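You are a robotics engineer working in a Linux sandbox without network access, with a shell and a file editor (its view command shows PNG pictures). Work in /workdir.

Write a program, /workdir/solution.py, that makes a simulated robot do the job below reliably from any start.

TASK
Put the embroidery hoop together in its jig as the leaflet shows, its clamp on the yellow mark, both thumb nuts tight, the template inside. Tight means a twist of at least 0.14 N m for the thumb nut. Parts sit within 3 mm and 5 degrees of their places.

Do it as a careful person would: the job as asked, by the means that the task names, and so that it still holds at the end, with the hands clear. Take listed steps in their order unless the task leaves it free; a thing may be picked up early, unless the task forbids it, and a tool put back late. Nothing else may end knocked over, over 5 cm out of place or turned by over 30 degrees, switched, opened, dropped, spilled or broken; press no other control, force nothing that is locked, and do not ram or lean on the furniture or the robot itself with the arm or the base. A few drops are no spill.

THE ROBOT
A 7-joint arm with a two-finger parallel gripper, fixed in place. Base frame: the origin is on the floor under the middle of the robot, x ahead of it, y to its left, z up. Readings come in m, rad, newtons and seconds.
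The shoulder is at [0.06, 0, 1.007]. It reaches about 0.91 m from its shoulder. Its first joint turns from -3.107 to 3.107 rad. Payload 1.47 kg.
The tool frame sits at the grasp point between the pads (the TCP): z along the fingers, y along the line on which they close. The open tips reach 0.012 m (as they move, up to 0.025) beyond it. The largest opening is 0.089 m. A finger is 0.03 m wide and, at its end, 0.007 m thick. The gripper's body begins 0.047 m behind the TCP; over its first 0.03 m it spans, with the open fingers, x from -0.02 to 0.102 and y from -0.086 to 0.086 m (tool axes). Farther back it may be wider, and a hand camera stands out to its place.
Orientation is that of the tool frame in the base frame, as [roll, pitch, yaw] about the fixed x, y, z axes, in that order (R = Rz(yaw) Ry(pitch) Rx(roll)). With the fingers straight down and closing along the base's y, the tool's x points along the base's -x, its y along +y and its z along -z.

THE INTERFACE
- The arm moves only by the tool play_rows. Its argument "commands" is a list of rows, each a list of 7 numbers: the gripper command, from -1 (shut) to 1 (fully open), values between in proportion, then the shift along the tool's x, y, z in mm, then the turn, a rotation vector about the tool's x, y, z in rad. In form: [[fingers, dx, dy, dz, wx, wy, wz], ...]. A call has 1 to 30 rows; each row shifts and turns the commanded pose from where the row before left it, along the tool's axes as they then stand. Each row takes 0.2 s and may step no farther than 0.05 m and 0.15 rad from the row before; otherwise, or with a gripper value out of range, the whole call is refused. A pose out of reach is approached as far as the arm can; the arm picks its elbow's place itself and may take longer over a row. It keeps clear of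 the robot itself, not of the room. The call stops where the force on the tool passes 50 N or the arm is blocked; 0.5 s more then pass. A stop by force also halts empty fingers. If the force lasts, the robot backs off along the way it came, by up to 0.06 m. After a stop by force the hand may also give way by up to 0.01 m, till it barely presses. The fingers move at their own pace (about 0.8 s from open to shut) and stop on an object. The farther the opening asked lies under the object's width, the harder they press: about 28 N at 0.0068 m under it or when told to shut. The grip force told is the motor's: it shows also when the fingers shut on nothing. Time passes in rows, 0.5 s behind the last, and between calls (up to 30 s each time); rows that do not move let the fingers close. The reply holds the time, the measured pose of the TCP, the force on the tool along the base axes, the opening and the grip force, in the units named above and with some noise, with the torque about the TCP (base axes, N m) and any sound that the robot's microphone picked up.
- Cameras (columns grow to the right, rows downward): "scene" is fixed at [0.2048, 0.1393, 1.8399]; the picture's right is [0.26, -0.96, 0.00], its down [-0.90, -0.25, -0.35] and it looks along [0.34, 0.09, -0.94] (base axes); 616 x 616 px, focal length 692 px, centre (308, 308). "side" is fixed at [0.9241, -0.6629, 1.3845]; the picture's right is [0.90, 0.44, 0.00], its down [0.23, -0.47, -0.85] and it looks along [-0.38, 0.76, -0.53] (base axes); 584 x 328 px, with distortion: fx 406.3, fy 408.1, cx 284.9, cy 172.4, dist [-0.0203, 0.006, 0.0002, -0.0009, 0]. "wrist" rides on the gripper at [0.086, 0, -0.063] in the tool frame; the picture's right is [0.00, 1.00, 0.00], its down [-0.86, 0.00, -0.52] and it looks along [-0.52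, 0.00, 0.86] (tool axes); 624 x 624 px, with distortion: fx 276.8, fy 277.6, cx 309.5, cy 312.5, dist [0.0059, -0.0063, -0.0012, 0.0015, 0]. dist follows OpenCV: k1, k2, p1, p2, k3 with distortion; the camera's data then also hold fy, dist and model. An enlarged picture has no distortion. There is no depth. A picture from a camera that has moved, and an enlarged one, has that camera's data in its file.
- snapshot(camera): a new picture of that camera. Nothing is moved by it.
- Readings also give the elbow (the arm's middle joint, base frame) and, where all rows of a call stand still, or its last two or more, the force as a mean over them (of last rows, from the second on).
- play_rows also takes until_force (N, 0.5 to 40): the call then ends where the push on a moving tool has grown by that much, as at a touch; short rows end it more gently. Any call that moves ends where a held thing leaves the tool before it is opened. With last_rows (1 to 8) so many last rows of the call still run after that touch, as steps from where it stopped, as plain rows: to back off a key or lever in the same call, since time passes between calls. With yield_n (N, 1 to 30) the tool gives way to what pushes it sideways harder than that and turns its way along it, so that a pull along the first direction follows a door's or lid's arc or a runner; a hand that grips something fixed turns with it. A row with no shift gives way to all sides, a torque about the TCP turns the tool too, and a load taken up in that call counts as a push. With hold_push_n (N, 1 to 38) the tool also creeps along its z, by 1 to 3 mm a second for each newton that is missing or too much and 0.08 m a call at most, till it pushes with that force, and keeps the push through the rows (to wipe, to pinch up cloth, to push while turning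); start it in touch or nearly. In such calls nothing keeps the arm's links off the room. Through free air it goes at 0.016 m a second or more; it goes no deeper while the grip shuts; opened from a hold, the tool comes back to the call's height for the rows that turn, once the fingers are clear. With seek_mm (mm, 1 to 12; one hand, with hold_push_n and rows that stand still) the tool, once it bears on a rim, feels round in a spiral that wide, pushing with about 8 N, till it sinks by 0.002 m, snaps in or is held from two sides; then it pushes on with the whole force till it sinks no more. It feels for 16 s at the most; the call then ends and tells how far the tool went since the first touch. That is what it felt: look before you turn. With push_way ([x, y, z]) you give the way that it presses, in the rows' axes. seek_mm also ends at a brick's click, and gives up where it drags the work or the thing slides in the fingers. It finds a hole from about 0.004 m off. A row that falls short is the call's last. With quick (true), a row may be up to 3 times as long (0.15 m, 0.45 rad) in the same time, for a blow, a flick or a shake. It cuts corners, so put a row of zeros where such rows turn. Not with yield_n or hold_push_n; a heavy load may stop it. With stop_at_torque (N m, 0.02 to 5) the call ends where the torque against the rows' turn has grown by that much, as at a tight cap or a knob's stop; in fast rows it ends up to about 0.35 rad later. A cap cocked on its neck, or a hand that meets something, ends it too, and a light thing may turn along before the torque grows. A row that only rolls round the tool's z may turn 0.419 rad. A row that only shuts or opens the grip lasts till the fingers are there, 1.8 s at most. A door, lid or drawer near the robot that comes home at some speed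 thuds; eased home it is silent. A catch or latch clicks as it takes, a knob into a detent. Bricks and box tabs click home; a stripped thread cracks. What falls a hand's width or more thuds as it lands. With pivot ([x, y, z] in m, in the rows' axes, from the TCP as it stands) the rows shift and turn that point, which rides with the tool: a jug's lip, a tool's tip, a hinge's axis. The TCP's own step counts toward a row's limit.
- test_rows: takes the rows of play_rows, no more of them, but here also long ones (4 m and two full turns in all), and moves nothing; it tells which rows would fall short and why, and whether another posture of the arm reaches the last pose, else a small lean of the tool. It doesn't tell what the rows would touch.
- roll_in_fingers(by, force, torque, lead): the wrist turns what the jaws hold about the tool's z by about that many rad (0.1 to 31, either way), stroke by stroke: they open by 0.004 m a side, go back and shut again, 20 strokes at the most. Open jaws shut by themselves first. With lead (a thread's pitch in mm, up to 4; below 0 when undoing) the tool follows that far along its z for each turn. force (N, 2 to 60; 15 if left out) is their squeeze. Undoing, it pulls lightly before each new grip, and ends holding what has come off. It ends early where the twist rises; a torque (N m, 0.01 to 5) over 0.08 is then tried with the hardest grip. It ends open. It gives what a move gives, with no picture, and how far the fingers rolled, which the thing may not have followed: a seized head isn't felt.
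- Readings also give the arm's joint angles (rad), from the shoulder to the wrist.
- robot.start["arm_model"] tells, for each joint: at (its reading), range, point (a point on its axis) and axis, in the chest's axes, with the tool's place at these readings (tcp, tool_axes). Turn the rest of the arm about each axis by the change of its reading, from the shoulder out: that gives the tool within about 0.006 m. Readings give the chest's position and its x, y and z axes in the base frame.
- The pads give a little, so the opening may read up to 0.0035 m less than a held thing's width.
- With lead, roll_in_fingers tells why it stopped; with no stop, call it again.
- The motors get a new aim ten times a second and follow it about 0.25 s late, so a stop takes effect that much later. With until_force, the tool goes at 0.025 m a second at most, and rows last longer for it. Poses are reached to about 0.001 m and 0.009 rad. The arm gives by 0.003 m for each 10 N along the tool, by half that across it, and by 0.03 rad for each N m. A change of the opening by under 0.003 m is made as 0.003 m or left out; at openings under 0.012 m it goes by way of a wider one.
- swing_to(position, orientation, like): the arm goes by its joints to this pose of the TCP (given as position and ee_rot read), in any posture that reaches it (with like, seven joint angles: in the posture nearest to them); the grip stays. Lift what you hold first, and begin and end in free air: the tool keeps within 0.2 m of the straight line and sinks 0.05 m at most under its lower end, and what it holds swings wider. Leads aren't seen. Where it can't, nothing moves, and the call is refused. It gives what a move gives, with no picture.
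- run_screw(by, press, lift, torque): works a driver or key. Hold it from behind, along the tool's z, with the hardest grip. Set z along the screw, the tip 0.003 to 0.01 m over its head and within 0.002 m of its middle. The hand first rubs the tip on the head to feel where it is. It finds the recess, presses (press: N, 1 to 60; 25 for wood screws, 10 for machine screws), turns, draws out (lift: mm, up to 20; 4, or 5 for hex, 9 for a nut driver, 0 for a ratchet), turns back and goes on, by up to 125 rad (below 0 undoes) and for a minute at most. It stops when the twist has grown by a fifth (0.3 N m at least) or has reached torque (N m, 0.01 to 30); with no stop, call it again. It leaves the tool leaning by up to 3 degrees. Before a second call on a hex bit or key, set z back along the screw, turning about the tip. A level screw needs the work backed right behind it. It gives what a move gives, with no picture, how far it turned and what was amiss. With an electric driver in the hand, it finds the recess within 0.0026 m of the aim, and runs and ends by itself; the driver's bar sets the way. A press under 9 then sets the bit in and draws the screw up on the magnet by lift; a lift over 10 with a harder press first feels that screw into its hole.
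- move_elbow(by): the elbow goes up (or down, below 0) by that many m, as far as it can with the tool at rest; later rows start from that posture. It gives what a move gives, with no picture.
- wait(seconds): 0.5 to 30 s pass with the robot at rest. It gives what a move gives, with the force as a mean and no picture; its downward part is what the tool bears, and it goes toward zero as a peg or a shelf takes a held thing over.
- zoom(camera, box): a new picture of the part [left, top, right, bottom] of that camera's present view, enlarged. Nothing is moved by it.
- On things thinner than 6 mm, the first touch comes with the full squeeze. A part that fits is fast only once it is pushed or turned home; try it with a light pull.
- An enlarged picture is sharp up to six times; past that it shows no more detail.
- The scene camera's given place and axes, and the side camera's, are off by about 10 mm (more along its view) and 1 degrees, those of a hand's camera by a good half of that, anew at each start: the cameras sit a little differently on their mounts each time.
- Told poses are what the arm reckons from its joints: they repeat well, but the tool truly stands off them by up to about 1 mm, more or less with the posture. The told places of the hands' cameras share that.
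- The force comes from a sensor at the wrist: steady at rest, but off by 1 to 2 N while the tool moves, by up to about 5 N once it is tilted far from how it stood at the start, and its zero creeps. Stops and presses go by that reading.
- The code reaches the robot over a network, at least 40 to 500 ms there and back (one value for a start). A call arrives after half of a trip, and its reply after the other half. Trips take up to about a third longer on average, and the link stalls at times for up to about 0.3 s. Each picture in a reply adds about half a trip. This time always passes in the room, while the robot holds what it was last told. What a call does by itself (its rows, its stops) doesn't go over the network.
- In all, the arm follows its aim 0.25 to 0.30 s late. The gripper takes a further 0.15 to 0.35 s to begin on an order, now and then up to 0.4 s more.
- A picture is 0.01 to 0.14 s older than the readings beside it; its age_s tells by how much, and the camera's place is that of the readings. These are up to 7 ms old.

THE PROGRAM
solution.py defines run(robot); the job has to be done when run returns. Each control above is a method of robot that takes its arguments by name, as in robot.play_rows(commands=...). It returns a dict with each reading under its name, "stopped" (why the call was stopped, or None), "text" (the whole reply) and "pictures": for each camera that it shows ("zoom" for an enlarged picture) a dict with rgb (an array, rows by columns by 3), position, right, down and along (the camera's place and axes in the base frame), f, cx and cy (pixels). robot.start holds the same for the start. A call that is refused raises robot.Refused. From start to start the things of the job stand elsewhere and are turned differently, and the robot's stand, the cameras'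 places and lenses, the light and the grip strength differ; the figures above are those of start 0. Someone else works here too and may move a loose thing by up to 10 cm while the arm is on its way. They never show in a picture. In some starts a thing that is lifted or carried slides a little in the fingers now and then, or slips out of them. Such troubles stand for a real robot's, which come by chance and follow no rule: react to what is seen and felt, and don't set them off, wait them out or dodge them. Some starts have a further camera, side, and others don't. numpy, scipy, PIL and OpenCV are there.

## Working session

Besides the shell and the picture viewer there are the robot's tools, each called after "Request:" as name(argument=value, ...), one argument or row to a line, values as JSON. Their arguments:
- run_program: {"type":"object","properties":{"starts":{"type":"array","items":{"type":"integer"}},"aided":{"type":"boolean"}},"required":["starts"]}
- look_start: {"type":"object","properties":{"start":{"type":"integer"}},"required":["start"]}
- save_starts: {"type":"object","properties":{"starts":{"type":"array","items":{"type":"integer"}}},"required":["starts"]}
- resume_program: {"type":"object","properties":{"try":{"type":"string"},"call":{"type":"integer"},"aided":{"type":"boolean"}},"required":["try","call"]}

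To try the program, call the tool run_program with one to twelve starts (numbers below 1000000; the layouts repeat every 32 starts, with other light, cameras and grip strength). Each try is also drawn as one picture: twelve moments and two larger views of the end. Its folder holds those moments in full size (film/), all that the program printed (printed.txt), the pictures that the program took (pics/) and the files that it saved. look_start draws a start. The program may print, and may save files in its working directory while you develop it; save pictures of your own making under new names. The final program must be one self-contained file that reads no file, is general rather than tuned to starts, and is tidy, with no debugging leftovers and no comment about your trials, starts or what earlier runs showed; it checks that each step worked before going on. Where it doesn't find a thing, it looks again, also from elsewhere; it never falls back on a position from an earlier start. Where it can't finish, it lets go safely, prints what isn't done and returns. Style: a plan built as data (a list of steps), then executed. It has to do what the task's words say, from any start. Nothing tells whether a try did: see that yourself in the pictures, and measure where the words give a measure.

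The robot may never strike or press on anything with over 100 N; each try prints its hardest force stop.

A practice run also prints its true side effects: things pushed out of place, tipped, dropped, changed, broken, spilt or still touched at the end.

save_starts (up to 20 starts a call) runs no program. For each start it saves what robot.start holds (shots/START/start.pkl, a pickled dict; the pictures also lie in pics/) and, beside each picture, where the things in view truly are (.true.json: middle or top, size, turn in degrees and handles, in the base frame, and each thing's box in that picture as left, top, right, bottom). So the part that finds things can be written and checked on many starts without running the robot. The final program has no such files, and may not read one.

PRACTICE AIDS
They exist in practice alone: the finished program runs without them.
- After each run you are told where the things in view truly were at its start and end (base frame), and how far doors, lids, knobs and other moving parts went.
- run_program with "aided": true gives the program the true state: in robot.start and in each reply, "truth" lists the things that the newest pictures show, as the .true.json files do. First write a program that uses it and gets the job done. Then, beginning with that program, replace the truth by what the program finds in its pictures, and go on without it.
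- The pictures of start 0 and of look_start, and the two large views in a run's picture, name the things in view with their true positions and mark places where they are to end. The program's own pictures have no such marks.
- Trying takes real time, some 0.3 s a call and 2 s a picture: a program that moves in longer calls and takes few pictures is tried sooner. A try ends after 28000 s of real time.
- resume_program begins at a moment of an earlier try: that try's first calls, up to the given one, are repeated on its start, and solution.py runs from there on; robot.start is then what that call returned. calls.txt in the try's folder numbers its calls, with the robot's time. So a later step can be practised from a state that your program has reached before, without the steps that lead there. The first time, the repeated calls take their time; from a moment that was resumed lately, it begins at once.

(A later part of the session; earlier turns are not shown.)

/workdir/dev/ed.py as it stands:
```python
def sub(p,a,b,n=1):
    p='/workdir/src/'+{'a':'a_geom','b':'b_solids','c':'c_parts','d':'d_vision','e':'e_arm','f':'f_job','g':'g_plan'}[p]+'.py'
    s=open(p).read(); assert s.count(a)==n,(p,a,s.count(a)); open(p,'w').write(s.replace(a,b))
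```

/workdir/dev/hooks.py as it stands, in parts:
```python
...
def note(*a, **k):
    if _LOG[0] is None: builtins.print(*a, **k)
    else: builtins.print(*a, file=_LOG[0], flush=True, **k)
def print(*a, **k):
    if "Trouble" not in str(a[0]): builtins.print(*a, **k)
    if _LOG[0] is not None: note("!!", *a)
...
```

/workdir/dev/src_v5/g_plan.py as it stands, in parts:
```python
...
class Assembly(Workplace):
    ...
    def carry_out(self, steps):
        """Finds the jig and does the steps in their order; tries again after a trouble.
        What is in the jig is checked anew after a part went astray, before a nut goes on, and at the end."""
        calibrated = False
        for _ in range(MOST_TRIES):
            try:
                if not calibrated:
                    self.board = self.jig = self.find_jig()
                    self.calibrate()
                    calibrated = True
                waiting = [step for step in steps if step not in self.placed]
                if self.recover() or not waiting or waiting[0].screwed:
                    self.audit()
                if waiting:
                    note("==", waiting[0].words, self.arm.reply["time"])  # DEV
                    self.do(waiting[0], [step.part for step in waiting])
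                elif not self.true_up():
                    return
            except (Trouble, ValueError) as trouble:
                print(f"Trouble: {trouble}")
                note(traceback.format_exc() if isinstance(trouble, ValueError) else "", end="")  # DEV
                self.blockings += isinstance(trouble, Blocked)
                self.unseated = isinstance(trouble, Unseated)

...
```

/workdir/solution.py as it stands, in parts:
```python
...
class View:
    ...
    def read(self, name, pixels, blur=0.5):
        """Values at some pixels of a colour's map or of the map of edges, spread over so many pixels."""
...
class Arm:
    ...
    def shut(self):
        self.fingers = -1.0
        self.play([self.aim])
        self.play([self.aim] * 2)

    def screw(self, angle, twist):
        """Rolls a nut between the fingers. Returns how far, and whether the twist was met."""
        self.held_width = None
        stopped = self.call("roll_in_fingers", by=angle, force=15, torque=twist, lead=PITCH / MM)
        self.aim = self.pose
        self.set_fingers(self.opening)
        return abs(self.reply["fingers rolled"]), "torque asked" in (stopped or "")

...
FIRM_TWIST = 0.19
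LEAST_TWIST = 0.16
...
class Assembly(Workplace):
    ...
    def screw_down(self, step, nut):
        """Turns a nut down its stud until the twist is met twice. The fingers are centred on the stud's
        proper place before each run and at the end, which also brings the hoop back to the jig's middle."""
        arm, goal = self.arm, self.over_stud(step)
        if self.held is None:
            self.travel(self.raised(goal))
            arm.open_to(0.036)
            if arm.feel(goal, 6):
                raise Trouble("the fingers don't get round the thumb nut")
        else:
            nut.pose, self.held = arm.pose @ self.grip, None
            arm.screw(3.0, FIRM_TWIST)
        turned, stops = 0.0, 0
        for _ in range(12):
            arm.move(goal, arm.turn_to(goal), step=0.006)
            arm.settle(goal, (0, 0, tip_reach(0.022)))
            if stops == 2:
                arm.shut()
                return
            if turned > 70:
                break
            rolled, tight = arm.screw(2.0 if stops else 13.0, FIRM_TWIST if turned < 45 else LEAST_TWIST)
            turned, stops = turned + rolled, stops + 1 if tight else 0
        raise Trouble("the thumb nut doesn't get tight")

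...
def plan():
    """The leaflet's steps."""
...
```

```bash
cd /workdir && cat src/d_vision.py
```

```text
# ---------------------------------------------------------------- seeing

def camera_pose(picture):
    u, _, vt = np.linalg.svd(np.c_[picture["right"], picture["down"], picture["along"]])
    return pose(picture["position"], u @ vt)


class View:
    """An undistorted picture and its camera's pose; a wrist picture also knows the tool and the hand."""

    def __init__(self, picture, camera, tool=None, opening=None, gains=1.0):
        self.rgb, self.f = np.ascontiguousarray(picture["rgb"]), float(picture["f"])
        self.centre = np.array([picture["cx"], picture["cy"]], float) - 0.5
        if picture.get("dist") is not None:
            lens = np.array([[self.f, 0, self.centre[0]], [0, picture["fy"], self.centre[1]], [0, 0, 1]])
            ideal = np.array([[self.f, 0, self.centre[0]], [0, self.f, self.centre[1]], [0, 0, 1]])
            self.rgb = cv2.undistort(self.rgb, lens, np.array(picture["dist"], float), None, ideal)
        self.size = np.array(self.rgb.shape[1::-1])
        self.smooth = cv2.GaussianBlur(self.rgb.astype(np.float32), (0, 0), 0.8)
        self.camera, self.tool, self.opening, self.gains = camera, tool, opening, gains
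        self.hand = [] if tool is None else [(hand_solids(opening), tool)]
        self.maps = {}

    @property
    def eye(self):
        return self.camera[:3, 3]

    def project(self, points):
        local = apply(inv(self.camera), points)
        depth = np.maximum(local[:, 2], 1e-4)
        return local[:, :2] / depth[:, None] * self.f + self.centre, depth

    def shows(self, points, others=(), hand=True):
        pixels, _ = self.project(points)
        seen = ((pixels > 5) & (pixels < self.size - 6)).all(1)
        seen[seen] = ~hidden(points[seen], self.eye, list(others) + (self.hand if hand else []))
        return seen

    def meets(self, point, height):
        """Where the line of sight through a point crosses a level."""
        way = point - self.eye
        return self.eye + way * (height - self.eye[2]) / way[2]

    def read(self, name, pixels, blur=0.5):
        """Values at some pixels of a colour's map or of the map of edges, spread over so many pixels."""
        blur = 2 ** (np.round(2 * np.log2(np.clip(blur, 0.5, 16))) / 2)
        if name not in self.maps:
            self.maps[name] = edge_map(self.smooth) if name == "edges" else colour_map(self.smooth * self.gains, name)
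        if (name, blur) not in self.maps:
            self.maps[name, blur] = cv2.GaussianBlur(self.maps[name], (0, 0), blur)
        at = np.clip(pixels + 0.5, 0, self.size - 1).astype(np.int32)
        return self.maps[name, blur][at[..., 1], at[..., 0]]


def edge_map(image):
    """Products of the colour gradients, which tell where edges are and how they run."""
    gx, gy = (cv2.Sobel(image, cv2.CV_32F, *d, scale=1 / 8) for d in ((1, 0), (0, 1)))
    products = np.dstack([(gx * gx).sum(2), (gx * gy).sum(2), (gy * gy).sum(2)])
    return products / (products[..., :1] + products[..., 2:] + 40.0)


def colour_map(image, name):
    """How well each pixel has the named colour, from 0 to 1."""
    r, g, b = np.moveaxis(image, -1, 0)
    warmth = ((r + g) / 2 - b) / ((r + g) / 2 + b + 10)
    if name == "green":
        value = ((g - r) / (g + r + 10) - 0.06) / 0.12
    elif name == "brass":
        value = np.minimum((warmth - 0.32) / 0.14, (g / (r + 1) - 0.45) / 0.1)
    else:
        grey = np.minimum((0.135 - warmth) / 0.07, (0.16 - np.abs(g - r) / (g + r + 10)) / 0.08)
        value = np.minimum(grey, (b - 50) / 25)
    return np.clip(value, 0, 1).astype(np.float32)


class Edges:
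    """The edges of a body that a view should show, and how they move in it."""

    def __init__(self, view, solids, T, others=(), hand=True):
        drawn = [s for s in solids if s.drawn]
        eye = apply(inv(T), view.eye)
        points, tangents, outline, front = (np.concatenate(v) for v in zip(*(s.edges(eye) for s in drawn)))
        world = apply(T, points)
        self.body, self.whole = (solids, T), int((front & outline).sum())
        front[front] = view.shows(world[front], [(solids, T), *others], hand)
        self.view, self.points = view, world[front]
        self.outline = outline[front] & ~hidden(self.points, 2 * self.points - view.eye, [(drawn, T)])
        self.pixels, depth = view.project(self.points)
        self.along = unit(view.project(apply(T, points[front] + 1e-4 * tangents[front]))[0] - self.pixels)
        self.across = np.c_[-self.along[:, 1], self.along[:, 0]]
        self.pixel_size = depth / view.f
        self.gain = np.c_[self.across, -(self.across * (self.pixels - view.centre)).sum(1) / view.f]

    def inward(self):
        """For each point, the way across its edge that leads from the background onto the body (or zero)."""
        aside = MM * self.across @ self.view.camera[:3, :2].T
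        ends = [2 * (self.points + side * aside) - self.view.eye for side in (1, -1)]
        here, there = (hidden(end, self.view.eye, [self.body]).astype(float) for end in ends)
        return self.across * (here - there)[:, None]

    def apart_from(self, others):
        """Which points don't show close beside something that stands in front of them."""
        aside = 1.2 * MM * self.across @ self.view.camera[:3, :2].T
        nearer = self.points + 4 * MM * unit(self.view.eye - self.points)
        return ~(hidden(nearer + aside, self.view.eye, others) | hidden(nearer - aside, self.view.eye, others))

    def measure(self, reach):
        """Offsets (m) to the edges found within reach, and how clear these are (0 to 1)."""
        if not len(self.points):
            return np.zeros(0), np.zeros(0)
        span = int(max(2, reach / np.median(self.pixel_size))) + 1
        steps = np.arange(-span - 1, span + 2)
        profile = 0
        for side in (-1, 0, 1):
            at = (self.pixels + side * self.along)[:, None] + steps[None, :, None] * self.across[:, None]
            at = at.astype(np.float32)
            profile = profile + cv2.remap(self.view.smooth, at[..., 0], at[..., 1], cv2.INTER_LINEAR,
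                                          borderMode=cv2.BORDER_REPLICATE) / 3
        slope = np.linalg.norm(profile[:, 2:] - profile[:, :-2], axis=2) / 2
        peaks = (slope[:, 1:-1] >= slope[:, 2:]) & (slope[:, 1:-1] > slope[:, :-2]) & (slope[:, 1:-1] > 2.0)
        merit = peaks * np.minimum(slope[:, 1:-1], 12 + 0.1 * slope[:, 1:-1]) * np.exp(-1.1 * (steps[2:-2] / span) ** 2)
        rows, best = np.arange(len(merit)), merit.argmax(1) + 1
        a, b, c = (slope[rows, best + k] for k in (-1, 0, 1))
        offset = steps[1:-1][best] + np.clip(0.5 * (a - c) / np.minimum(a - 2 * b + c, -1e-6), -0.5, 0.5)
        return offset * self.pixel_size, np.where(merit.max(1) > 0, np.clip(b / 9, 0, 1), 0)

    def weighted(self, reach):
        offset, clear = self.measure(reach)
        scale = np.maximum(reach / 3.5, 0.4 * self.pixel_size)
        variance = (0.27 * MM) ** 2 + (0.5 * self.pixel_size) ** 2
        return offset, clear * np.where(self.outline, 1.0, 0.6) / (1 + (offset / scale) ** 2) / variance

    def by_body(self, pivot):
        gain = self.gain @ self.view.camera[:3, :3].T
        return np.c_[gain, np.cross(self.points - pivot, gain)]

    def by_camera(self):
        return -np.c_[self.gain, np.cross(apply(inv(self.view.camera), self.points), self.gain)]


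def nudged(T, step, pivot):
    return shift(*(pivot + step[:3])) @ pose(turn=step[3:]) @ shift(*-pivot) @ T


def region(shifts, turns, frame=np.eye(4)):
    """The half axes of a region of poses: shifts along and turns about the axes of a frame."""
    return np.diag(np.r_[shifts, turns]) @ np.kron(np.eye(2), frame[:3, :3].T)


class Probe:
    """Points on a body's outline in a view, for rating many poses near a first one."""

    def __init__(self, view, part, T, others, centre):
        edges = Edges(view, part.solids, T, others)
        keep = np.flatnonzero(edges.outline)[::1 + edges.outline.sum() // 150]
        self.view, self.colour, self.centre = view, part.colour, centre
        self.arms = edges.points[keep] - centre
        self.inward, self.gain = edges.inward()[keep], edges.by_body(centre)[keep]
        x, y = edges.across[keep].T
        self.form = np.c_[x * x - 0.3, 2 * x * y, y * y - 0.3].astype(np.float32)
        self.pixel_size = view.project(centre[None])[1][0] / view.f

    def rate(self, steps, spans):
        """How well the outline, moved by each step, lies on edges and round the body's colour."""
        blur = 0.13 * np.sqrt(np.mean((self.gain @ spans.T) ** 2, axis=0).sum()) / self.pixel_size
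        moved = self.arms @ Rotation.from_rotvec(-steps[:, 3:]).as_matrix() + (self.centre + steps[:, :3])[:, None]
        pixels = self.view.project(moved.reshape(-1, 3))[0].reshape(len(steps), -1, 2)
        score = (self.view.read("edges", pixels, min(blur, 6)) * self.form).sum(2)
        if self.colour:
            offset = max(1.2 * MM / self.pixel_size, 1.5)
            score += self.view.read(self.colour, pixels + offset * self.inward, blur)
            score -= self.view.read(self.colour, pixels - (offset + blur) * self.inward, blur)
        return score.sum(1) / max(len(self.arms), 40)


def search(views, part, T, spans, others=(), pivot=None, tries=1200):
    """The pose in a region round T that suits the views best, sought from coarse to fine, and its rating."""
    random, pivot = np.random.default_rng(0), part.middle if pivot is None else pivot
    first, rating = T, 0.0
    for shares in ((1.0, 0.55, 0.3), (0.2, 0.08)):
        centre, best = apply(T, pivot), np.zeros((1, 6))
        probes = [p for p in (Probe(view, part, T, others, centre) for view in views) if len(p.arms) >= 8]
        for share in shares if probes else ():
            steps = best[random.integers(len(best), size=tries)] + share * random.uniform(-1, 1, (tries, 6)) @ spans
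            scores = sum(probe.rate(steps, share * spans) for probe in probes) / len(views)
            best, rating = steps[np.argsort(-scores)[:tries // 50]], scores.max()
        T = nudged(T, best[0], centre)
    if part is OUTER or not part.period:
        T = T @ spin(-heading(inv(first) @ T))
    return T, float(rating)


def fit(views, part, T, sigma, reach=2 * MM, others=(), pivot=None):
    """Moves a part until its edges lie on those of the views. sigma says how far it may be from
    the given pose: level shift, height, tilt, turn. Returns the pose and its match (0 to 1)."""
    prior, pivot = T, part.middle if pivot is None else pivot
    stiffness = np.diag(1 / np.array(sigma, float)[[0, 0, 1, 2, 2, 3]] ** 2)
    if not part.period:
        stiffness[3:, 3:] = np.eye(3) / sigma[2] ** 2 + 1e8 * np.outer(T[:3, 2], T[:3, 2])
    while True:
        for _ in range(2):
            centre = apply(T, pivot)
            normal = stiffness.copy()
            right = stiffness @ np.r_[apply(prior, pivot) - centre, rotvec(prior @ inv(T))]
            for view in views:
                edges = Edges(view, part.solids, T, others)
                offset, weight = edges.weighted(reach)
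                J = edges.by_body(centre)
                normal += J.T @ (J * weight[:, None])
                right += J.T @ (weight * offset)
            T = nudged(T, np.linalg.solve(normal, right), centre)
        if reach < 0.5 * MM:
            return T, match(views, part, T, others)
        reach *= 0.6


def match(views, part, T, others=()):
    """The share of a part's outline that the views show where it should be, the sharper views counting more;
    more for creases that show as well, less if little of it would show, or if it hasn't the part's colour.
    Only its creases tell a nut's top from its bottom, so there the missing ones count against it."""
    sums, tints = np.zeros(5), []
    for view in views:
        edges = Edges(view, part.solids, T, others)
        plain = edges.apart_from(others)
        outline, creases = plain & edges.outline, plain & ~edges.outline
        if outline.sum() < 8:
            continue
        offset, clear = edges.measure(0.6 * MM)
        shown = (np.abs(offset) < np.maximum(0.3 * MM, 0.8 * edges.pixel_size)) * np.minimum(clear * 2.5, 1)
        bonus = shown[creases].sum() ** 2 / max(creases.sum(), 1) / 2
        penalty = (part is NUT) * (1 - shown[creases]).sum() ** 2 / max(creases.sum(), 1) / 2
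        inward = edges.inward() * np.maximum(1.5 * MM / edges.pixel_size, 2)[:, None]
        if part.colour and inward.any():
            tints.append(min(1.0, view.read(part.colour, (edges.pixels + inward)[inward.any(1)]).mean() / 0.3))
        sharpness = MM / np.median(edges.pixel_size)
        sums += sharpness * np.array([shown[outline].sum(), outline.sum(), max(0.2 * edges.whole, 18), bonus, penalty])
    hits, expected, least, bonus, penalty = sums
    return float((hits + bonus) / (max(expected, least, 1) + bonus + penalty) * np.mean(tints or 1.0))


def turned_to_clamp(views, T, others=(), span=np.pi):
    """The outer ring's pose, turned to where the views show its clamp, and how clearly they do (0 to 2)."""
    angles = np.arange(-span, span, 0.01)
    clearness = np.zeros((len(views), len(angles)))
    for k, view in enumerate(views):
        for colour, weight, xs, ys, z in CLAMP_COLOURS:
            spots = np.array([(s * x, y, z) for s in (1, -1) for x in xs for y in ys]) * MM
            points = apply(T, (spots @ Rotation.from_rotvec(-np.outer(angles, UP)).as_matrix()).reshape(-1, 3))
            seen = view.shows(points, others)
            values = np.where(seen, view.read(colour, view.project(points)[0]), float(weight < 0))
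            clearness[k] += weight * values.reshape(len(angles), -1).mean(1)
    clearness = ndimage.gaussian_filter1d(np.maximum(clearness, 0).sum(0), 1.5) / len(views)
    return T @ spin(angles[clearness.argmax()]), float(clearness.max())


def likeliest(fits, margin=0.04):
    """The best of some fits; a later one has to be better by the margin."""
    best = fits[0]
    for found in fits[1:]:
        best = found if found[1] > best[1] + margin else best
    return best


def locate(views, part, starts, spans, sigma, others=(), pivot=None, keep=1, tries=1200):
    """Searches round each of the starts and fits the most promising finds. Returns the best pose and its match."""
    finds = sorted((search(views, part, T, spans, others, pivot, tries) for T in starts), key=lambda f: -f[1])
    T, quality = likeliest([fit(views, part, T, sigma, 2 * MM, others, pivot) for T, _ in finds[:keep]], 0)
    if part is OUTER:
        turned, clearness = turned_to_clamp(views, T, others)
        if clearness > 0.4 and apart(turned, T)[1] > 0.02:
            return likeliest([(T, quality), fit(views, part, turned, sigma, 1.5 * MM, others, pivot)], 0)
    return T, quality


def refine_mount(views, jig, mount):
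    """Fits the wrist camera's mount and the jig's pose together, to the jig and to the open pads."""
    for reach in np.repeat([3.0, 2.0, 1.2, 0.8, 0.5], 2) * MM:
        normal = np.diag(np.r_[np.full(6, 1e2), np.full(3, 1e4), np.full(3, 1e3)])
        normal[3, 3] = normal[4, 4] = 1 / 0.0005 ** 2
        right = -normal[:, 3:5] @ rotvec(jig @ inv(level(jig)))[:2]
        for view in views:
            on_jig = Edges(view, JIG.solids, jig)
            on_pads = Edges(view, pad_outlines(view.opening), view.tool, hand=False)
            for edges, by_jig, share in ((on_jig, on_jig.by_body(jig[:3, 3]), 1.0),
                                         (on_pads, np.zeros((len(on_pads.points), 6)), 2.0)):
                offset, weight = edges.weighted(reach)
                J = np.c_[by_jig, edges.by_camera()]
                normal += share * J.T @ (J * weight[:, None])
                right += share * J.T @ (weight * offset)
        step = np.linalg.solve(normal, right)
        jig, mount = nudged(jig, step[:6], jig[:3, 3]), mount @ pose(step[6:9], step[9:])
        for view in views:
            view.camera = view.tool @ mount
    return jig, mount


def first_mount(views, sightings, mount):
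    """The mount under which the jig's poses, as each view saw it, agree best."""
    relative = [inv(view.camera) @ T for view, T in zip(views, sightings)]

    def misfit(x):
        jig, camera = level(sightings[0]) @ pose(x[:3], (0, 0, x[3])), mount @ pose(x[4:7], x[7:])
        errors = [inv(jig) @ view.tool @ camera @ seen for view, seen in zip(views, relative)]
        change = [x[4:7] / 0.01, x[7:] / 0.012]
        return np.concatenate([np.r_[e[:3, 3] / MM, rotvec(e) / 0.006] for e in errors] + change)

    x = least_squares(misfit, np.zeros(10), x_scale=0.01, loss="soft_l1").x
    return level(sightings[0]) @ pose(x[:3], (0, 0, x[3])), mount @ pose(x[4:7], x[7:])


CELL = 2.5 * MM
BOARD_COLOUR = np.array([150.0, 128.0, 90.0])


def from_above(view, frame, xs, ys, height, others=()):
    """The picture laid onto a level of a frame, the points of that grid and which of them it shows."""
    grid = np.stack(np.meshgrid(np.arange(*xs, CELL), np.arange(*ys, CELL), [height]), -1)[:, :, 0]
    points = apply(frame, grid.reshape(-1, 3))
    pixels = np.clip(view.project(points)[0], -9, 9999).reshape(*grid.shape[:2], 2).astype(np.float32)
    image = cv2.remap(view.smooth, pixels[..., 0], pixels[..., 1], cv2.INTER_LINEAR)
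    return image, grid, view.shows(points, others).reshape(grid.shape[:2])


def white_balance(views, jig):
    """Gains that give the board its usual colour."""
    patches = [from_above(view, jig, (-0.35, 0.35), (-0.26, 0.12), BOARD_Z, [(JIG.solids, jig)]) for view in views]
    gains = BOARD_COLOUR / np.median(np.concatenate([image[seen] for image, _, seen in patches]), axis=0)
    return (gains * np.clip(gains[1], 0.6, 1.7) / gains[1]).astype(np.float32)


def spot_jig(view, height):
    """Finds the jig by its yellow mark and its pins. Returns the pose and its match."""
    frame = shift(z=height)
    image, grid, seen = from_above(view, frame, (-0.1, 1.1), (-0.9, 0.9), 0.0)
    yellow = (colour_map(image, "brass") > 0.5) & (image[..., 1] > 0.7 * image[..., 0]) & seen
    labels, count = ndimage.label(ndimage.binary_opening(ndimage.binary_closing(yellow, iterations=1), iterations=2))
    best = (None, 0.0)
    for label in range(1, count + 1):
        patch = grid[labels == label][:, :2].astype(np.float32)
        (x, y), (a, b), angle = cv2.minAreaRect(patch)
        if not (0.05 < max(a, b) < 0.085 and 0.018 < min(a, b) < 0.055):
            continue
        mark = np.array([0, -0.083, 0])
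        for flip, lift in itertools.product((0, np.pi), (0.0, 0.01, -0.01)):
            T = (shift(*view.meets(np.array([x, y, height]), height + lift))
                 @ spin(np.radians(angle) + (b > a) * np.pi / 2 + flip) @ shift(*-mark))
            T, _ = search([view], JIG, T, region((0.009, 0.009, 0), (0, 0, 0.1)), pivot=mark, tries=600)
            found = fit([view], JIG, T, (0.01, 0.01, 0.015, 0.05), reach=4 * MM)
            best = max(best, found, key=lambda f: f[1])
    return best


def stencil(part, angle):
    """A mask that is positive on a part's top, negative around it, and sums to zero."""
    n = int(part.radius / CELL) + 6
    line = np.arange(-n, n + 1) * CELL
    grid = np.stack(np.meshgrid(line, line, [part.face - MM]), -1).reshape(-1, 3)
    gap = gaps(grid, [([s for s in part.solids if s.drawn or part in (ARM, TEMPLATE)], spin(angle))])
    inside = np.clip(0.5 - gap / CELL, 0, 1)
    around = (gap > 3 * MM) & (gap < 12 * MM)
    return (inside / inside.sum() - around / around.sum()).reshape(2 * n + 1, -1).astype(np.float32)


STENCILS = {}


def spot(view, part, jig, floor, known=()):
    """Places on a level where something of the part's colour and shape lies, other than the known bodies:
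    pairs of a score and a pose."""
    image, grid, seen = from_above(view, jig, (-0.46, 0.52), (-0.35, 0.25), floor + part.face)
    seen[seen] = ~hidden(2 * apply(jig, grid[seen]) - view.eye, view.eye, known)
    colour = np.where(seen, colour_map(image * view.gains, part.colour) - 0.5, 0).astype(np.float32)
    angles = np.arange(0, part.period, np.pi / 36) if part.period else np.zeros(1)
    if part not in STENCILS:
        STENCILS[part] = [stencil(part, a) for a in angles]
    scores = np.array([cv2.filter2D(colour, -1, k, borderType=cv2.BORDER_CONSTANT) for k in STENCILS[part]])
    found = []
    while len(found) < 4:
        k, row, column = np.unravel_index(scores.argmax(), scores.shape)
        if scores[k, row, column] < 0.2:
            break
        T = shift(*grid[row, column, :2], floor) @ spin(angles[k])
        found.append((float(scores[k, row, column]), jig @ T))
        for j, a in enumerate(angles):
            middles = grid[..., :2] + apply(spin(a), part.middle)[:2]
            scores[j][np.linalg.norm(middles - apply(T, part.middle)[:2], axis=2) < max(0.018, 0.45 * part.radius)] = 0
    return found
```

```bash
cd /workdir && cat src/e_arm.py; cat dev/build.py
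```

```text
# ---------------------------------------------------------------- moving

PITCH = 0.8 * MM
WRIST_BEND = 5


class Trouble(Exception):
    """A step didn't go as it should."""


class Blocked(Trouble):
    """The arm didn't get where it was sent."""


class Unseated(Trouble):
    """A part didn't go into its seat, or isn't there."""


def reading_pose(reply):
    return pose(reply["position"], Rotation.from_euler("xyz", reply["ee_rot"]).as_matrix())


def between(A, B, share, turn=0.0):
    """A pose on the way from A to B that makes the given turn about the vertical."""
    rest = rotvec(inv(A) @ spin(-turn) @ B)
    axes = spin(turn * share) @ A @ pose(turn=rest * share)
    return pose(A[:3, 3] + share * (B[:3, 3] - A[:3, 3]), axes[:3, :3])


def downward(position, direction, lean=0.0):
    """The tool pointing down with its x (the camera's side) along a heading; a positive lean tips it toward its x."""
    return shift(*position) @ spin(direction) @ pose(turn=(np.pi, 0, 0)) @ pose(turn=(0, lean, 0))


class Kinematics:
    """Tells whether, and with which joint angles, the arm reaches a pose with its elbow up."""

    def __init__(self, start):
        model = start["arm_model"]
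        chest = pose(start["chest position"], np.array(start["chest axes"], float).T)
        self.at, self.range = np.array(model["at"]), np.array(model["range"])
        self.points = apply(chest, model["point"])
        self.axes = unit(np.array(model["axis"]) @ chest[:3, :3].T)
        self.tool = chest @ pose(model["tcp"], Rotation.from_matrix(np.array(model["tool_axes"]).T).as_matrix())
        self.shoulder = self.points[1]

    def forward(self, q):
        T, axes, points = np.eye(4), np.empty((7, 3)), np.empty((7, 3))
        for k, turn in enumerate(Rotation.from_rotvec(self.axes * (q - self.at)[:, None]).as_matrix()):
            axes[k], points[k] = T[:3, :3] @ self.axes[k], apply(T, self.points[k])
            T = T @ pose(self.points[k] - turn @ self.points[k], turn)
        T = T @ self.tool
        return T, np.r_[np.cross(axes, T[:3, 3] - points).T, axes.T]

    def bearing(self, T):
        return float(np.arctan2(*(T[:3, 3] - self.shoulder)[1::-1]))

    def roll(self, T):
        """About the last joint's angle: zero with the camera on the far side."""
        return wrap(self.bearing(T) - heading(T))

    def turn(self, A, B):
        """The turn about the vertical from A to B that keeps the last joint off its limit."""
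        return wrap(self.bearing(B) - self.bearing(A)) - (self.roll(B) - self.roll(A))

    def solve(self, goal, spare=0.6):
        """Joint angles for a pose, or None; spare is the least angle of the elbow joint."""
        q = np.array([self.bearing(goal), 0.5, 0.0, 1.6, 0.0, 1.0, self.roll(goal)])
        free = [0, 1, 3, 4, 5, 6]
        for _ in range(25):
            T, J = self.forward(q)
            error = np.r_[goal[:3, 3] - T[:3, 3], rotvec(goal @ inv(T))]
            if np.abs(error).max() < 2e-4:
                q[6] = wrap(q[6])
                return q if q[3] >= spare else None
            J = J[:, free]
            step = np.linalg.solve(J.T @ J + 1e-5 * np.eye(6), J.T @ error)
            q[free] += step * min(1.0, 0.5 / np.abs(step).max())
            q[3] = max(q[3], spare - 0.05)
        return None

    def leeway(self, q):
        """How far the joint that is nearest to a limit stands from it."""
        return float(np.minimum(q - self.range[:, 0], self.range[:, 1] - q).min())

    def within_reach(self, T):
        """The pose, drawn toward the shoulder as far as needed."""
        inward = unit((self.shoulder - T[:3, 3]) * [1, 1, 0])
        short = 0.0
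        for enough in (0.0, 0.016, 0.064, 0.128, 0.256):
            if self.solve(shift(*inward * enough) @ T) is not None:
                while enough - short > 2 * MM:
                    middle = (short + enough) / 2
                    reached = self.solve(shift(*inward * middle) @ T) is not None
                    short, enough = (short, middle) if reached else (middle, enough)
                return shift(*inward * enough) @ T
            short = enough
        return T


class Arm:
    """The robot's controls, with the commanded pose kept track of."""

    def __init__(self, robot):
        self.robot, self.reply = robot, robot.start
        self.kinematics = Kinematics(robot.start)
        self.aim = self.pose
        self.fingers = 1.0
        self.held_width = None
        self.told_mount = inv(self.pose) @ camera_pose(robot.start["pictures"]["wrist"])
        self.mount = self.told_mount
        self.lens = robot.start["pictures"]["wrist"]
        self.gains = np.ones(3, np.float32)

    @property
    def pose(self):
        return reading_pose(self.reply)

    @property
    def opening(self):
        return self.reply["width"]

    def call(self, control, **arguments):
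        try:
            self.reply = getattr(self.robot, control)(**arguments)
        except self.robot.Refused as refusal:
            raise Blocked(f"{control} was refused: {refusal}") from refusal
        stopped = self.reply["stopped"]
        if self.held_width and (not self.grips(self.held_width) or "left the tool" in (stopped or "")):
            self.aim, self.held_width = self.pose, None
            raise Trouble("the part slipped in the fingers")
        if "out of reach" in self.reply["text"]:
            self.aim = self.pose
            raise Blocked("a pose is out of reach")
        return stopped

    def grips(self, width):
        """Whether the fingers stand on something of about that width."""
        return max(width - 0.005, 0.3 * width) < self.opening < width + 0.003

    def turn_to(self, goal):
        """The turn about the vertical to the goal, by how the last joint truly stands."""
        laps = round((self.reply["joint angles"][-1] - self.kinematics.roll(self.aim)) / (2 * np.pi))
        return self.kinematics.turn(self.aim, goal) + 2 * np.pi * laps

    def play(self, poses, **options):
        """Goes through the poses, a row each. Returns why it stopped early, or None."""
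        for first in range(0, len(poses), 30):
            batch = poses[first:first + 30]
            steps = [inv(a) @ b for a, b in zip([self.aim] + batch, batch)]
            rows = [[self.fingers, *(s[:3, 3] / MM).tolist(), *rotvec(s).tolist()] for s in steps]
            stopped = self.call("play_rows", commands=rows, **options)
            start, self.aim = self.aim, batch[-1]
            if stopped:
                way = unit(self.aim[:3, 3] - start[:3, 3])
                straight = apart(start, self.aim)[1] < 0.005
                on_line = pose(start[:3, 3] + way * (way @ (self.pose[:3, 3] - start[:3, 3])), start[:3, :3])
                self.aim = on_line if straight and apart(on_line, self.pose)[0] < 2 * MM else self.pose
                return stopped
        return None

    def line(self, goal, turn=0.0, step=0.03, swivel=0.14):
        """Poses within reach that lead to the goal, starting and ending gently."""
        distance = norm(goal[:3, 3] - self.aim[:3, 3])
        angle = abs(turn) + apart(spin(turn) @ self.aim, goal)[1]
        n = max(1, int(np.ceil(max(distance / step, angle / swivel))))
        speeds = np.r_[0.4, np.ones(n), 0.4] if n > 1 else np.ones(1)
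        poses = [between(self.aim, goal, share, turn) for share in np.cumsum(speeds) / speeds.sum()]
        if angle > 0.2 or distance > 0.08:
            poses = [self.kinematics.within_reach(T) for T in poses[:-1]] + poses[-1:]
        cuts = [1 + int(apart(A, B)[0] / 0.048) for A, B in zip([self.aim] + poses, poses)]
        return [between(A, B, (k + 1) / n) for A, B, n in zip([self.aim] + poses, poses, cuts) for k in range(n)]

    def move(self, goal, turn=0.0, step=0.03):
        stopped = self.play(self.line(goal, turn, step))
        if stopped:
            raise Blocked(stopped)

    def feel(self, goal, force, step=0.004):
        """Moves toward the goal until it meets something. Tells whether it did."""
        return self.play(self.line(goal, step=step), until_force=force) is not None

    def settle(self, goal, point=(0, 0, 0), tolerance=0.4 * MM):
        """Moves to the goal and corrects until a point of the tool is there by the readings."""
        self.move(goal, step=0.012)
        for _ in range(5):
            error = apply(goal, point) - apply(self.pose, point)
            turn = rotvec(goal @ inv(self.pose))
            if norm(error) > 5 * MM:
                raise Trouble("something hinders the hand")
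            if norm(error[:2]) < tolerance and abs(error[2]) < 2 * tolerance and norm(turn) < 20 * tolerance:
                break
            correction = 0.7 * np.r_[error, turn * (norm(turn) > 10 * tolerance)]
            self.move(nudged(self.aim, correction, apply(self.aim, point)))
            self.aim = goal

    def swing(self, goal):
        """Goes by the joints to a pose, with the elbow up."""
        q = self.kinematics.solve(goal)
        stopped = self.call("swing_to", position=goal[:3, 3].tolist(), like=q.tolist(),
                            orientation=Rotation.from_matrix(goal[:3, :3]).as_euler("xyz").tolist())
        self.aim = self.pose if stopped else goal
        if stopped:
            raise Blocked(stopped)

    def set_fingers(self, opening):
        self.held_width = None
        self.fingers = float(np.clip((opening - 0.0447) / 0.0441, -1, 1))

    def open_to(self, opening):
        self.set_fingers(opening)
        self.play([self.aim])
        if abs(self.opening - min(opening, FULL_OPENING)) > 0.003:
            self.play([self.aim] * 3)

    def shut(self):
        self.fingers = -1.0
        self.play([self.aim])
        self.play([self.aim] * 2)

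    def screw(self, angle, twist):
        """Rolls a nut between the fingers. Returns how far, and whether the twist was met."""
        self.held_width = None
        stopped = self.call("roll_in_fingers", by=angle, force=15, torque=twist, lead=PITCH / MM)
        self.aim = self.pose
        self.set_fingers(self.opening)
        return abs(self.reply["fingers rolled"]), "torque asked" in (stopped or "")

    def wrist_view(self, picture):
        tool = pose(self.pose[:3, 3], (camera_pose(picture) @ inv(self.told_mount))[:3, :3])
        return View(picture, tool @ self.mount, tool, self.opening, self.gains)

    def rest(self):
        """Stands still for a moment. Returns the load that the tool bears."""
        self.call("wait", seconds=0.5)
        return -self.reply["contact_force"][2]

    def snapshot(self):
        return self.wrist_view(self.robot.snapshot(camera="wrist")["pictures"]["wrist"])

    def zoom(self, points, margin=0.006):
        """An enlarged wrist picture of the points."""
        local = apply(inv(self.pose @ self.mount), points)
        depth = np.maximum(local[:, 2:], 0.02)
        size, f = self.lens["rgb"].shape[0], self.lens["f"]
        pixels = np.clip(local[:, :2] / depth * f + [self.lens["cx"], self.lens["cy"]], 0, [size, 0.85 * size])
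        half = np.clip(np.ptp(pixels, axis=0).max() / 2 + margin * f / np.median(depth), size / 12, size / 2 - 1)
        middle = np.clip((pixels.min(0) + pixels.max(0)) / 2, half, size - half)
        box = [int(v) for v in (*(middle - half), *(middle + half))]
        return self.wrist_view(self.robot.zoom(camera="wrist", box=box)["pictures"]["zoom"])
import sys,glob
mode=sys.argv[1] if len(sys.argv)>1 else 'dev'
s=''.join(open(f).read() for f in sorted(glob.glob('/workdir/src/*.py')))
if mode=='final':
    s=''.join(l for l in s.splitlines(True) if not l.rstrip().endswith('# DEV'))
else:
    for f in sys.argv[2:]: s+='\n\n'+open(f).read()
    s+=open('/workdir/dev/hooks.py').read()
open('/workdir/solution.py','w').write(s)
compile(s,'solution.py','exec'); print(mode,len(s.splitlines()),'lines')
```

View /workdir/runs/026_start79/film.png

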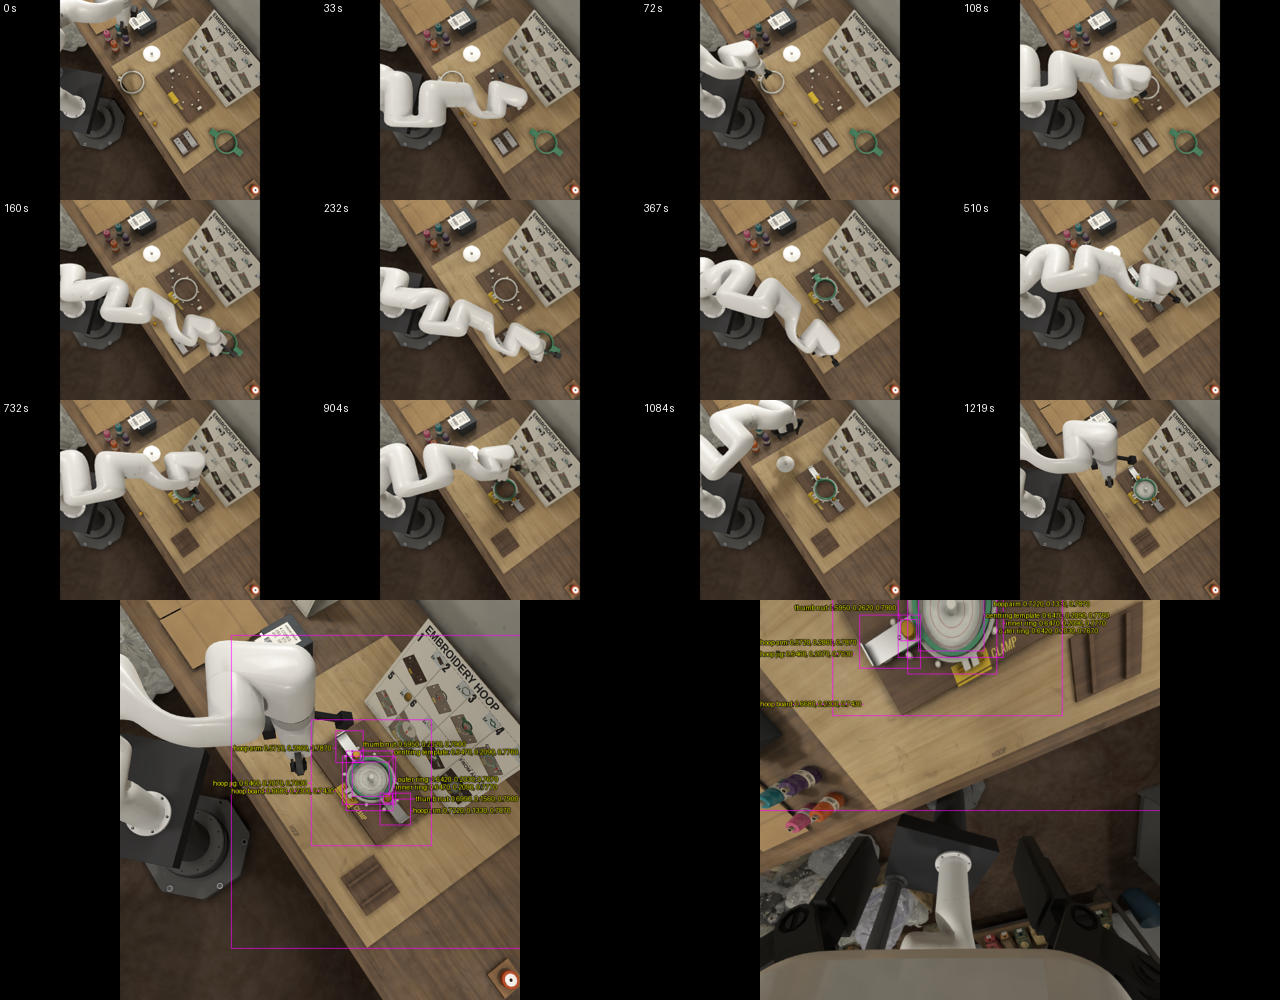

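```bash
cd /workdir && ls runs/026_start79 | head -20; ls runs/026_start79/pics | wc -l; sed -n 1,12p runs/026_start79/calls.txt | cut -c1-200; grep -n roll_in runs/026_start79/calls.txt | cut -c1-260; python -m pyflakes solution.py 2>&1 | head; awk 'length>120' solution.py | wc -l; grep -nE "DEV|note\(|print\(|open\(|pickle|truth" solution.py; df -h /workdir | tail -1
```

```text
cal2.pkl
calls.txt
film
film.png
log.pkl
log.txt
ov_001.jpg
ov_002.jpg
ov_003.jpg
ov_004.jpg
ov_005.jpg
ov_006.jpg
ov_007.jpg
ov_008.jpg
ov_009.jpg
ov_010.jpg
ov_011.jpg
ov_012.jpg
ov_013.jpg
ov_014.jpg
322
1 5.3 s swing_to
2 8.5 s play_rows
3 9.9 s wait
4 10.4 s snapshot
5 14.2 s play_rows
6 15.7 s wait
7 16.1 s snapshot
8 21.1 s play_rows
9 22.4 s wait
10 22.9 s snapshot
11 26.2 s play_rows
12 27.6 s wait
305:305 543.4 s roll_in_fingers
309:309 591.1 s roll_in_fingers
313:313 641.5 s roll_in_fingers
321:321 693.6 s roll_in_fingers
325:325 713.9 s roll_in_fingers
399:399 846.9 s roll_in_fingers
403:403 904.5 s roll_in_fingers
410:410 963.0 s roll_in_fingers
416:416 1007.5 s roll_in_fingers
419:419 1025.9 s roll_in_fingers
python3.13: No module named pyflakes
0
1967:                print(f"Trouble: {trouble}")
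1977:                print(f"Trouble: {trouble}")
2002:            print(f"Not done: {step.words}")
/dev/vda        252G  8.0G   74G  10% /
```

```bash
cd /workdir && cat > /tmp/e.py <<'E'
import sys; sys.path.insert(0,'/workdir/dev')
from ed import sub
sub('g','''                    note("==", waiting[0].words, self.arm.reply["time"])  # DEV
''','''                    note("==", waiting[0].words, self.arm.reply["time"])  # DEV
                    print(f"Next: {waiting[0].words}")
''')
sub('g','''        turned, stops = 0.0, 0
''','''        turned, stops, twist = 0.0, 0, FIRM_TWIST
''')
sub('g','''            if stops == 2:
                arm.shut()
                return
''','''            if stops == 2:
                arm.shut()
                print(f"The thumb nut stands a twist of {twist} N m")
                return
''')
sub('g','''            rolled, tight = arm.screw(2.0 if stops else 13.0, FIRM_TWIST if turned < 45 else LEAST_TWIST)
''','''            twist = FIRM_TWIST if turned < 45 else LEAST_TWIST
            rolled, tight = arm.screw(2.0 if stops else 13.0, twist)
''')
E
python /tmp/e.py && python dev/build.py final && python - <<'E'
import ast,re,collections,builtins
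s=open('/workdir/solution.py').read(); t=ast.parse(s)
defs=[]
for n in ast.walk(t):
    if isinstance(n,(ast.FunctionDef,ast.ClassDef)): defs.append(n.name)
for n in t.body:
    if isinstance(n,ast.Assign):
        defs+= [x.id for g in n.targets for x in ast.walk(g) if isinstance(x,ast.Name)]
    if isinstance(n,(ast.Import,ast.ImportFrom)): defs+=[a.asname or a.name for a in n.names]
loads=collections.Counter([n.id for n in ast.walk(t) if isinstance(n,ast.Name) and isinstance(n.ctx,ast.Load)]+[n.attr for n in ast.walk(t) if isinstance(n,ast.Attribute) and isinstance(n.ctx,ast.Load)])
print('unused',[d for d in set(defs) if not loads[d] and not d.startswith('__')])
attrs={n.attr for n in ast.walk(t) if isinstance(n,ast.Attribute) and isinstance(n.ctx,ast.Store)}
print('unused attrs',[a for a in attrs if not loads[a]])
# unused locals / undefined names
top=set(defs)|set(dir(builtins))
for f in ast.walk(t):
    if isinstance(f,ast.FunctionDef):
        st={n.id for n in ast.walk(f) if isinstance(n,ast.Name) and isinstance(n.ctx,ast.Store)}|{a.arg for g in ast.walk(f) if isinstance(g,ast.arguments) for a in g.args+g.kwonlyargs+[x for x in (g.vararg,g.kwarg) if x]}
        ld={n.id for n in ast.walk(f) if isinstance(n,ast.Name) and isinstance(n.ctx,ast.Load)}
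        u=[x for x in st-ld if x not in('_','self')]
        if u: print('unused local',f.name,u)
allst={n.id for n in ast.walk(t) if isinstance(n,ast.Name) and isinstance(n.ctx,ast.Store)}|{a.arg for g in ast.walk(t) if isinstance(g,ast.arguments) for a in g.args+g.kwonlyargs+[x for x in (g.vararg,g.kwarg) if x]}|{h.name for h in ast.walk(t) if isinstance(h,ast.ExceptHandler)}
print('undefined',{n.id for n in ast.walk(t) if isinstance(n,ast.Name)}-allst-top)
E
awk 'length>120' solution.py | wc -l; python -c "import solution; print(len(solution.plan()))"; grep -n "#" solution.py
```

```text
final 2005 lines
unused ['run']
unused attrs []
unused local cuts ['eye']
undefined set()
0
7
21:# ---------------------------------------------------------------- poses (4 x 4)
86:# ---------------------------------------------------------------- solids
87:# A solid gives its edges as seen from an eye (points, tangents, whether they lie
88:# on its outline, whether they face the eye) and tells which lines of sight it cuts.
275:# ---------------------------------------------------------------- the hand (tool frame)
321:# ---------------------------------------------------------------- the parts (sizes in mm)
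322:# The jig's frame lies in the middle of its top, x along it and the yellow mark at -y.
323:# A part's frame lies in its underside.
511:# ---------------------------------------------------------------- seeing
900:# ---------------------------------------------------------------- moving
1152:# ---------------------------------------------------------------- the workplace
1216:    # ------------------------------------------------------------ getting about
1282:    # ------------------------------------------------------------ finding the jig
1333:    # ------------------------------------------------------------ finding the parts
1453:    # ------------------------------------------------------------ taking and leaving
1635:# ---------------------------------------------------------------- the job
```

```bash
cd /workdir && rm -rf dev/src_v6 && cp -r src dev/src_v6 && cp solution.py dev/final_v6.py && md5sum solution.py
```

```text
c311ad797b511f4ea94cc443d4f950dc  solution.py
```

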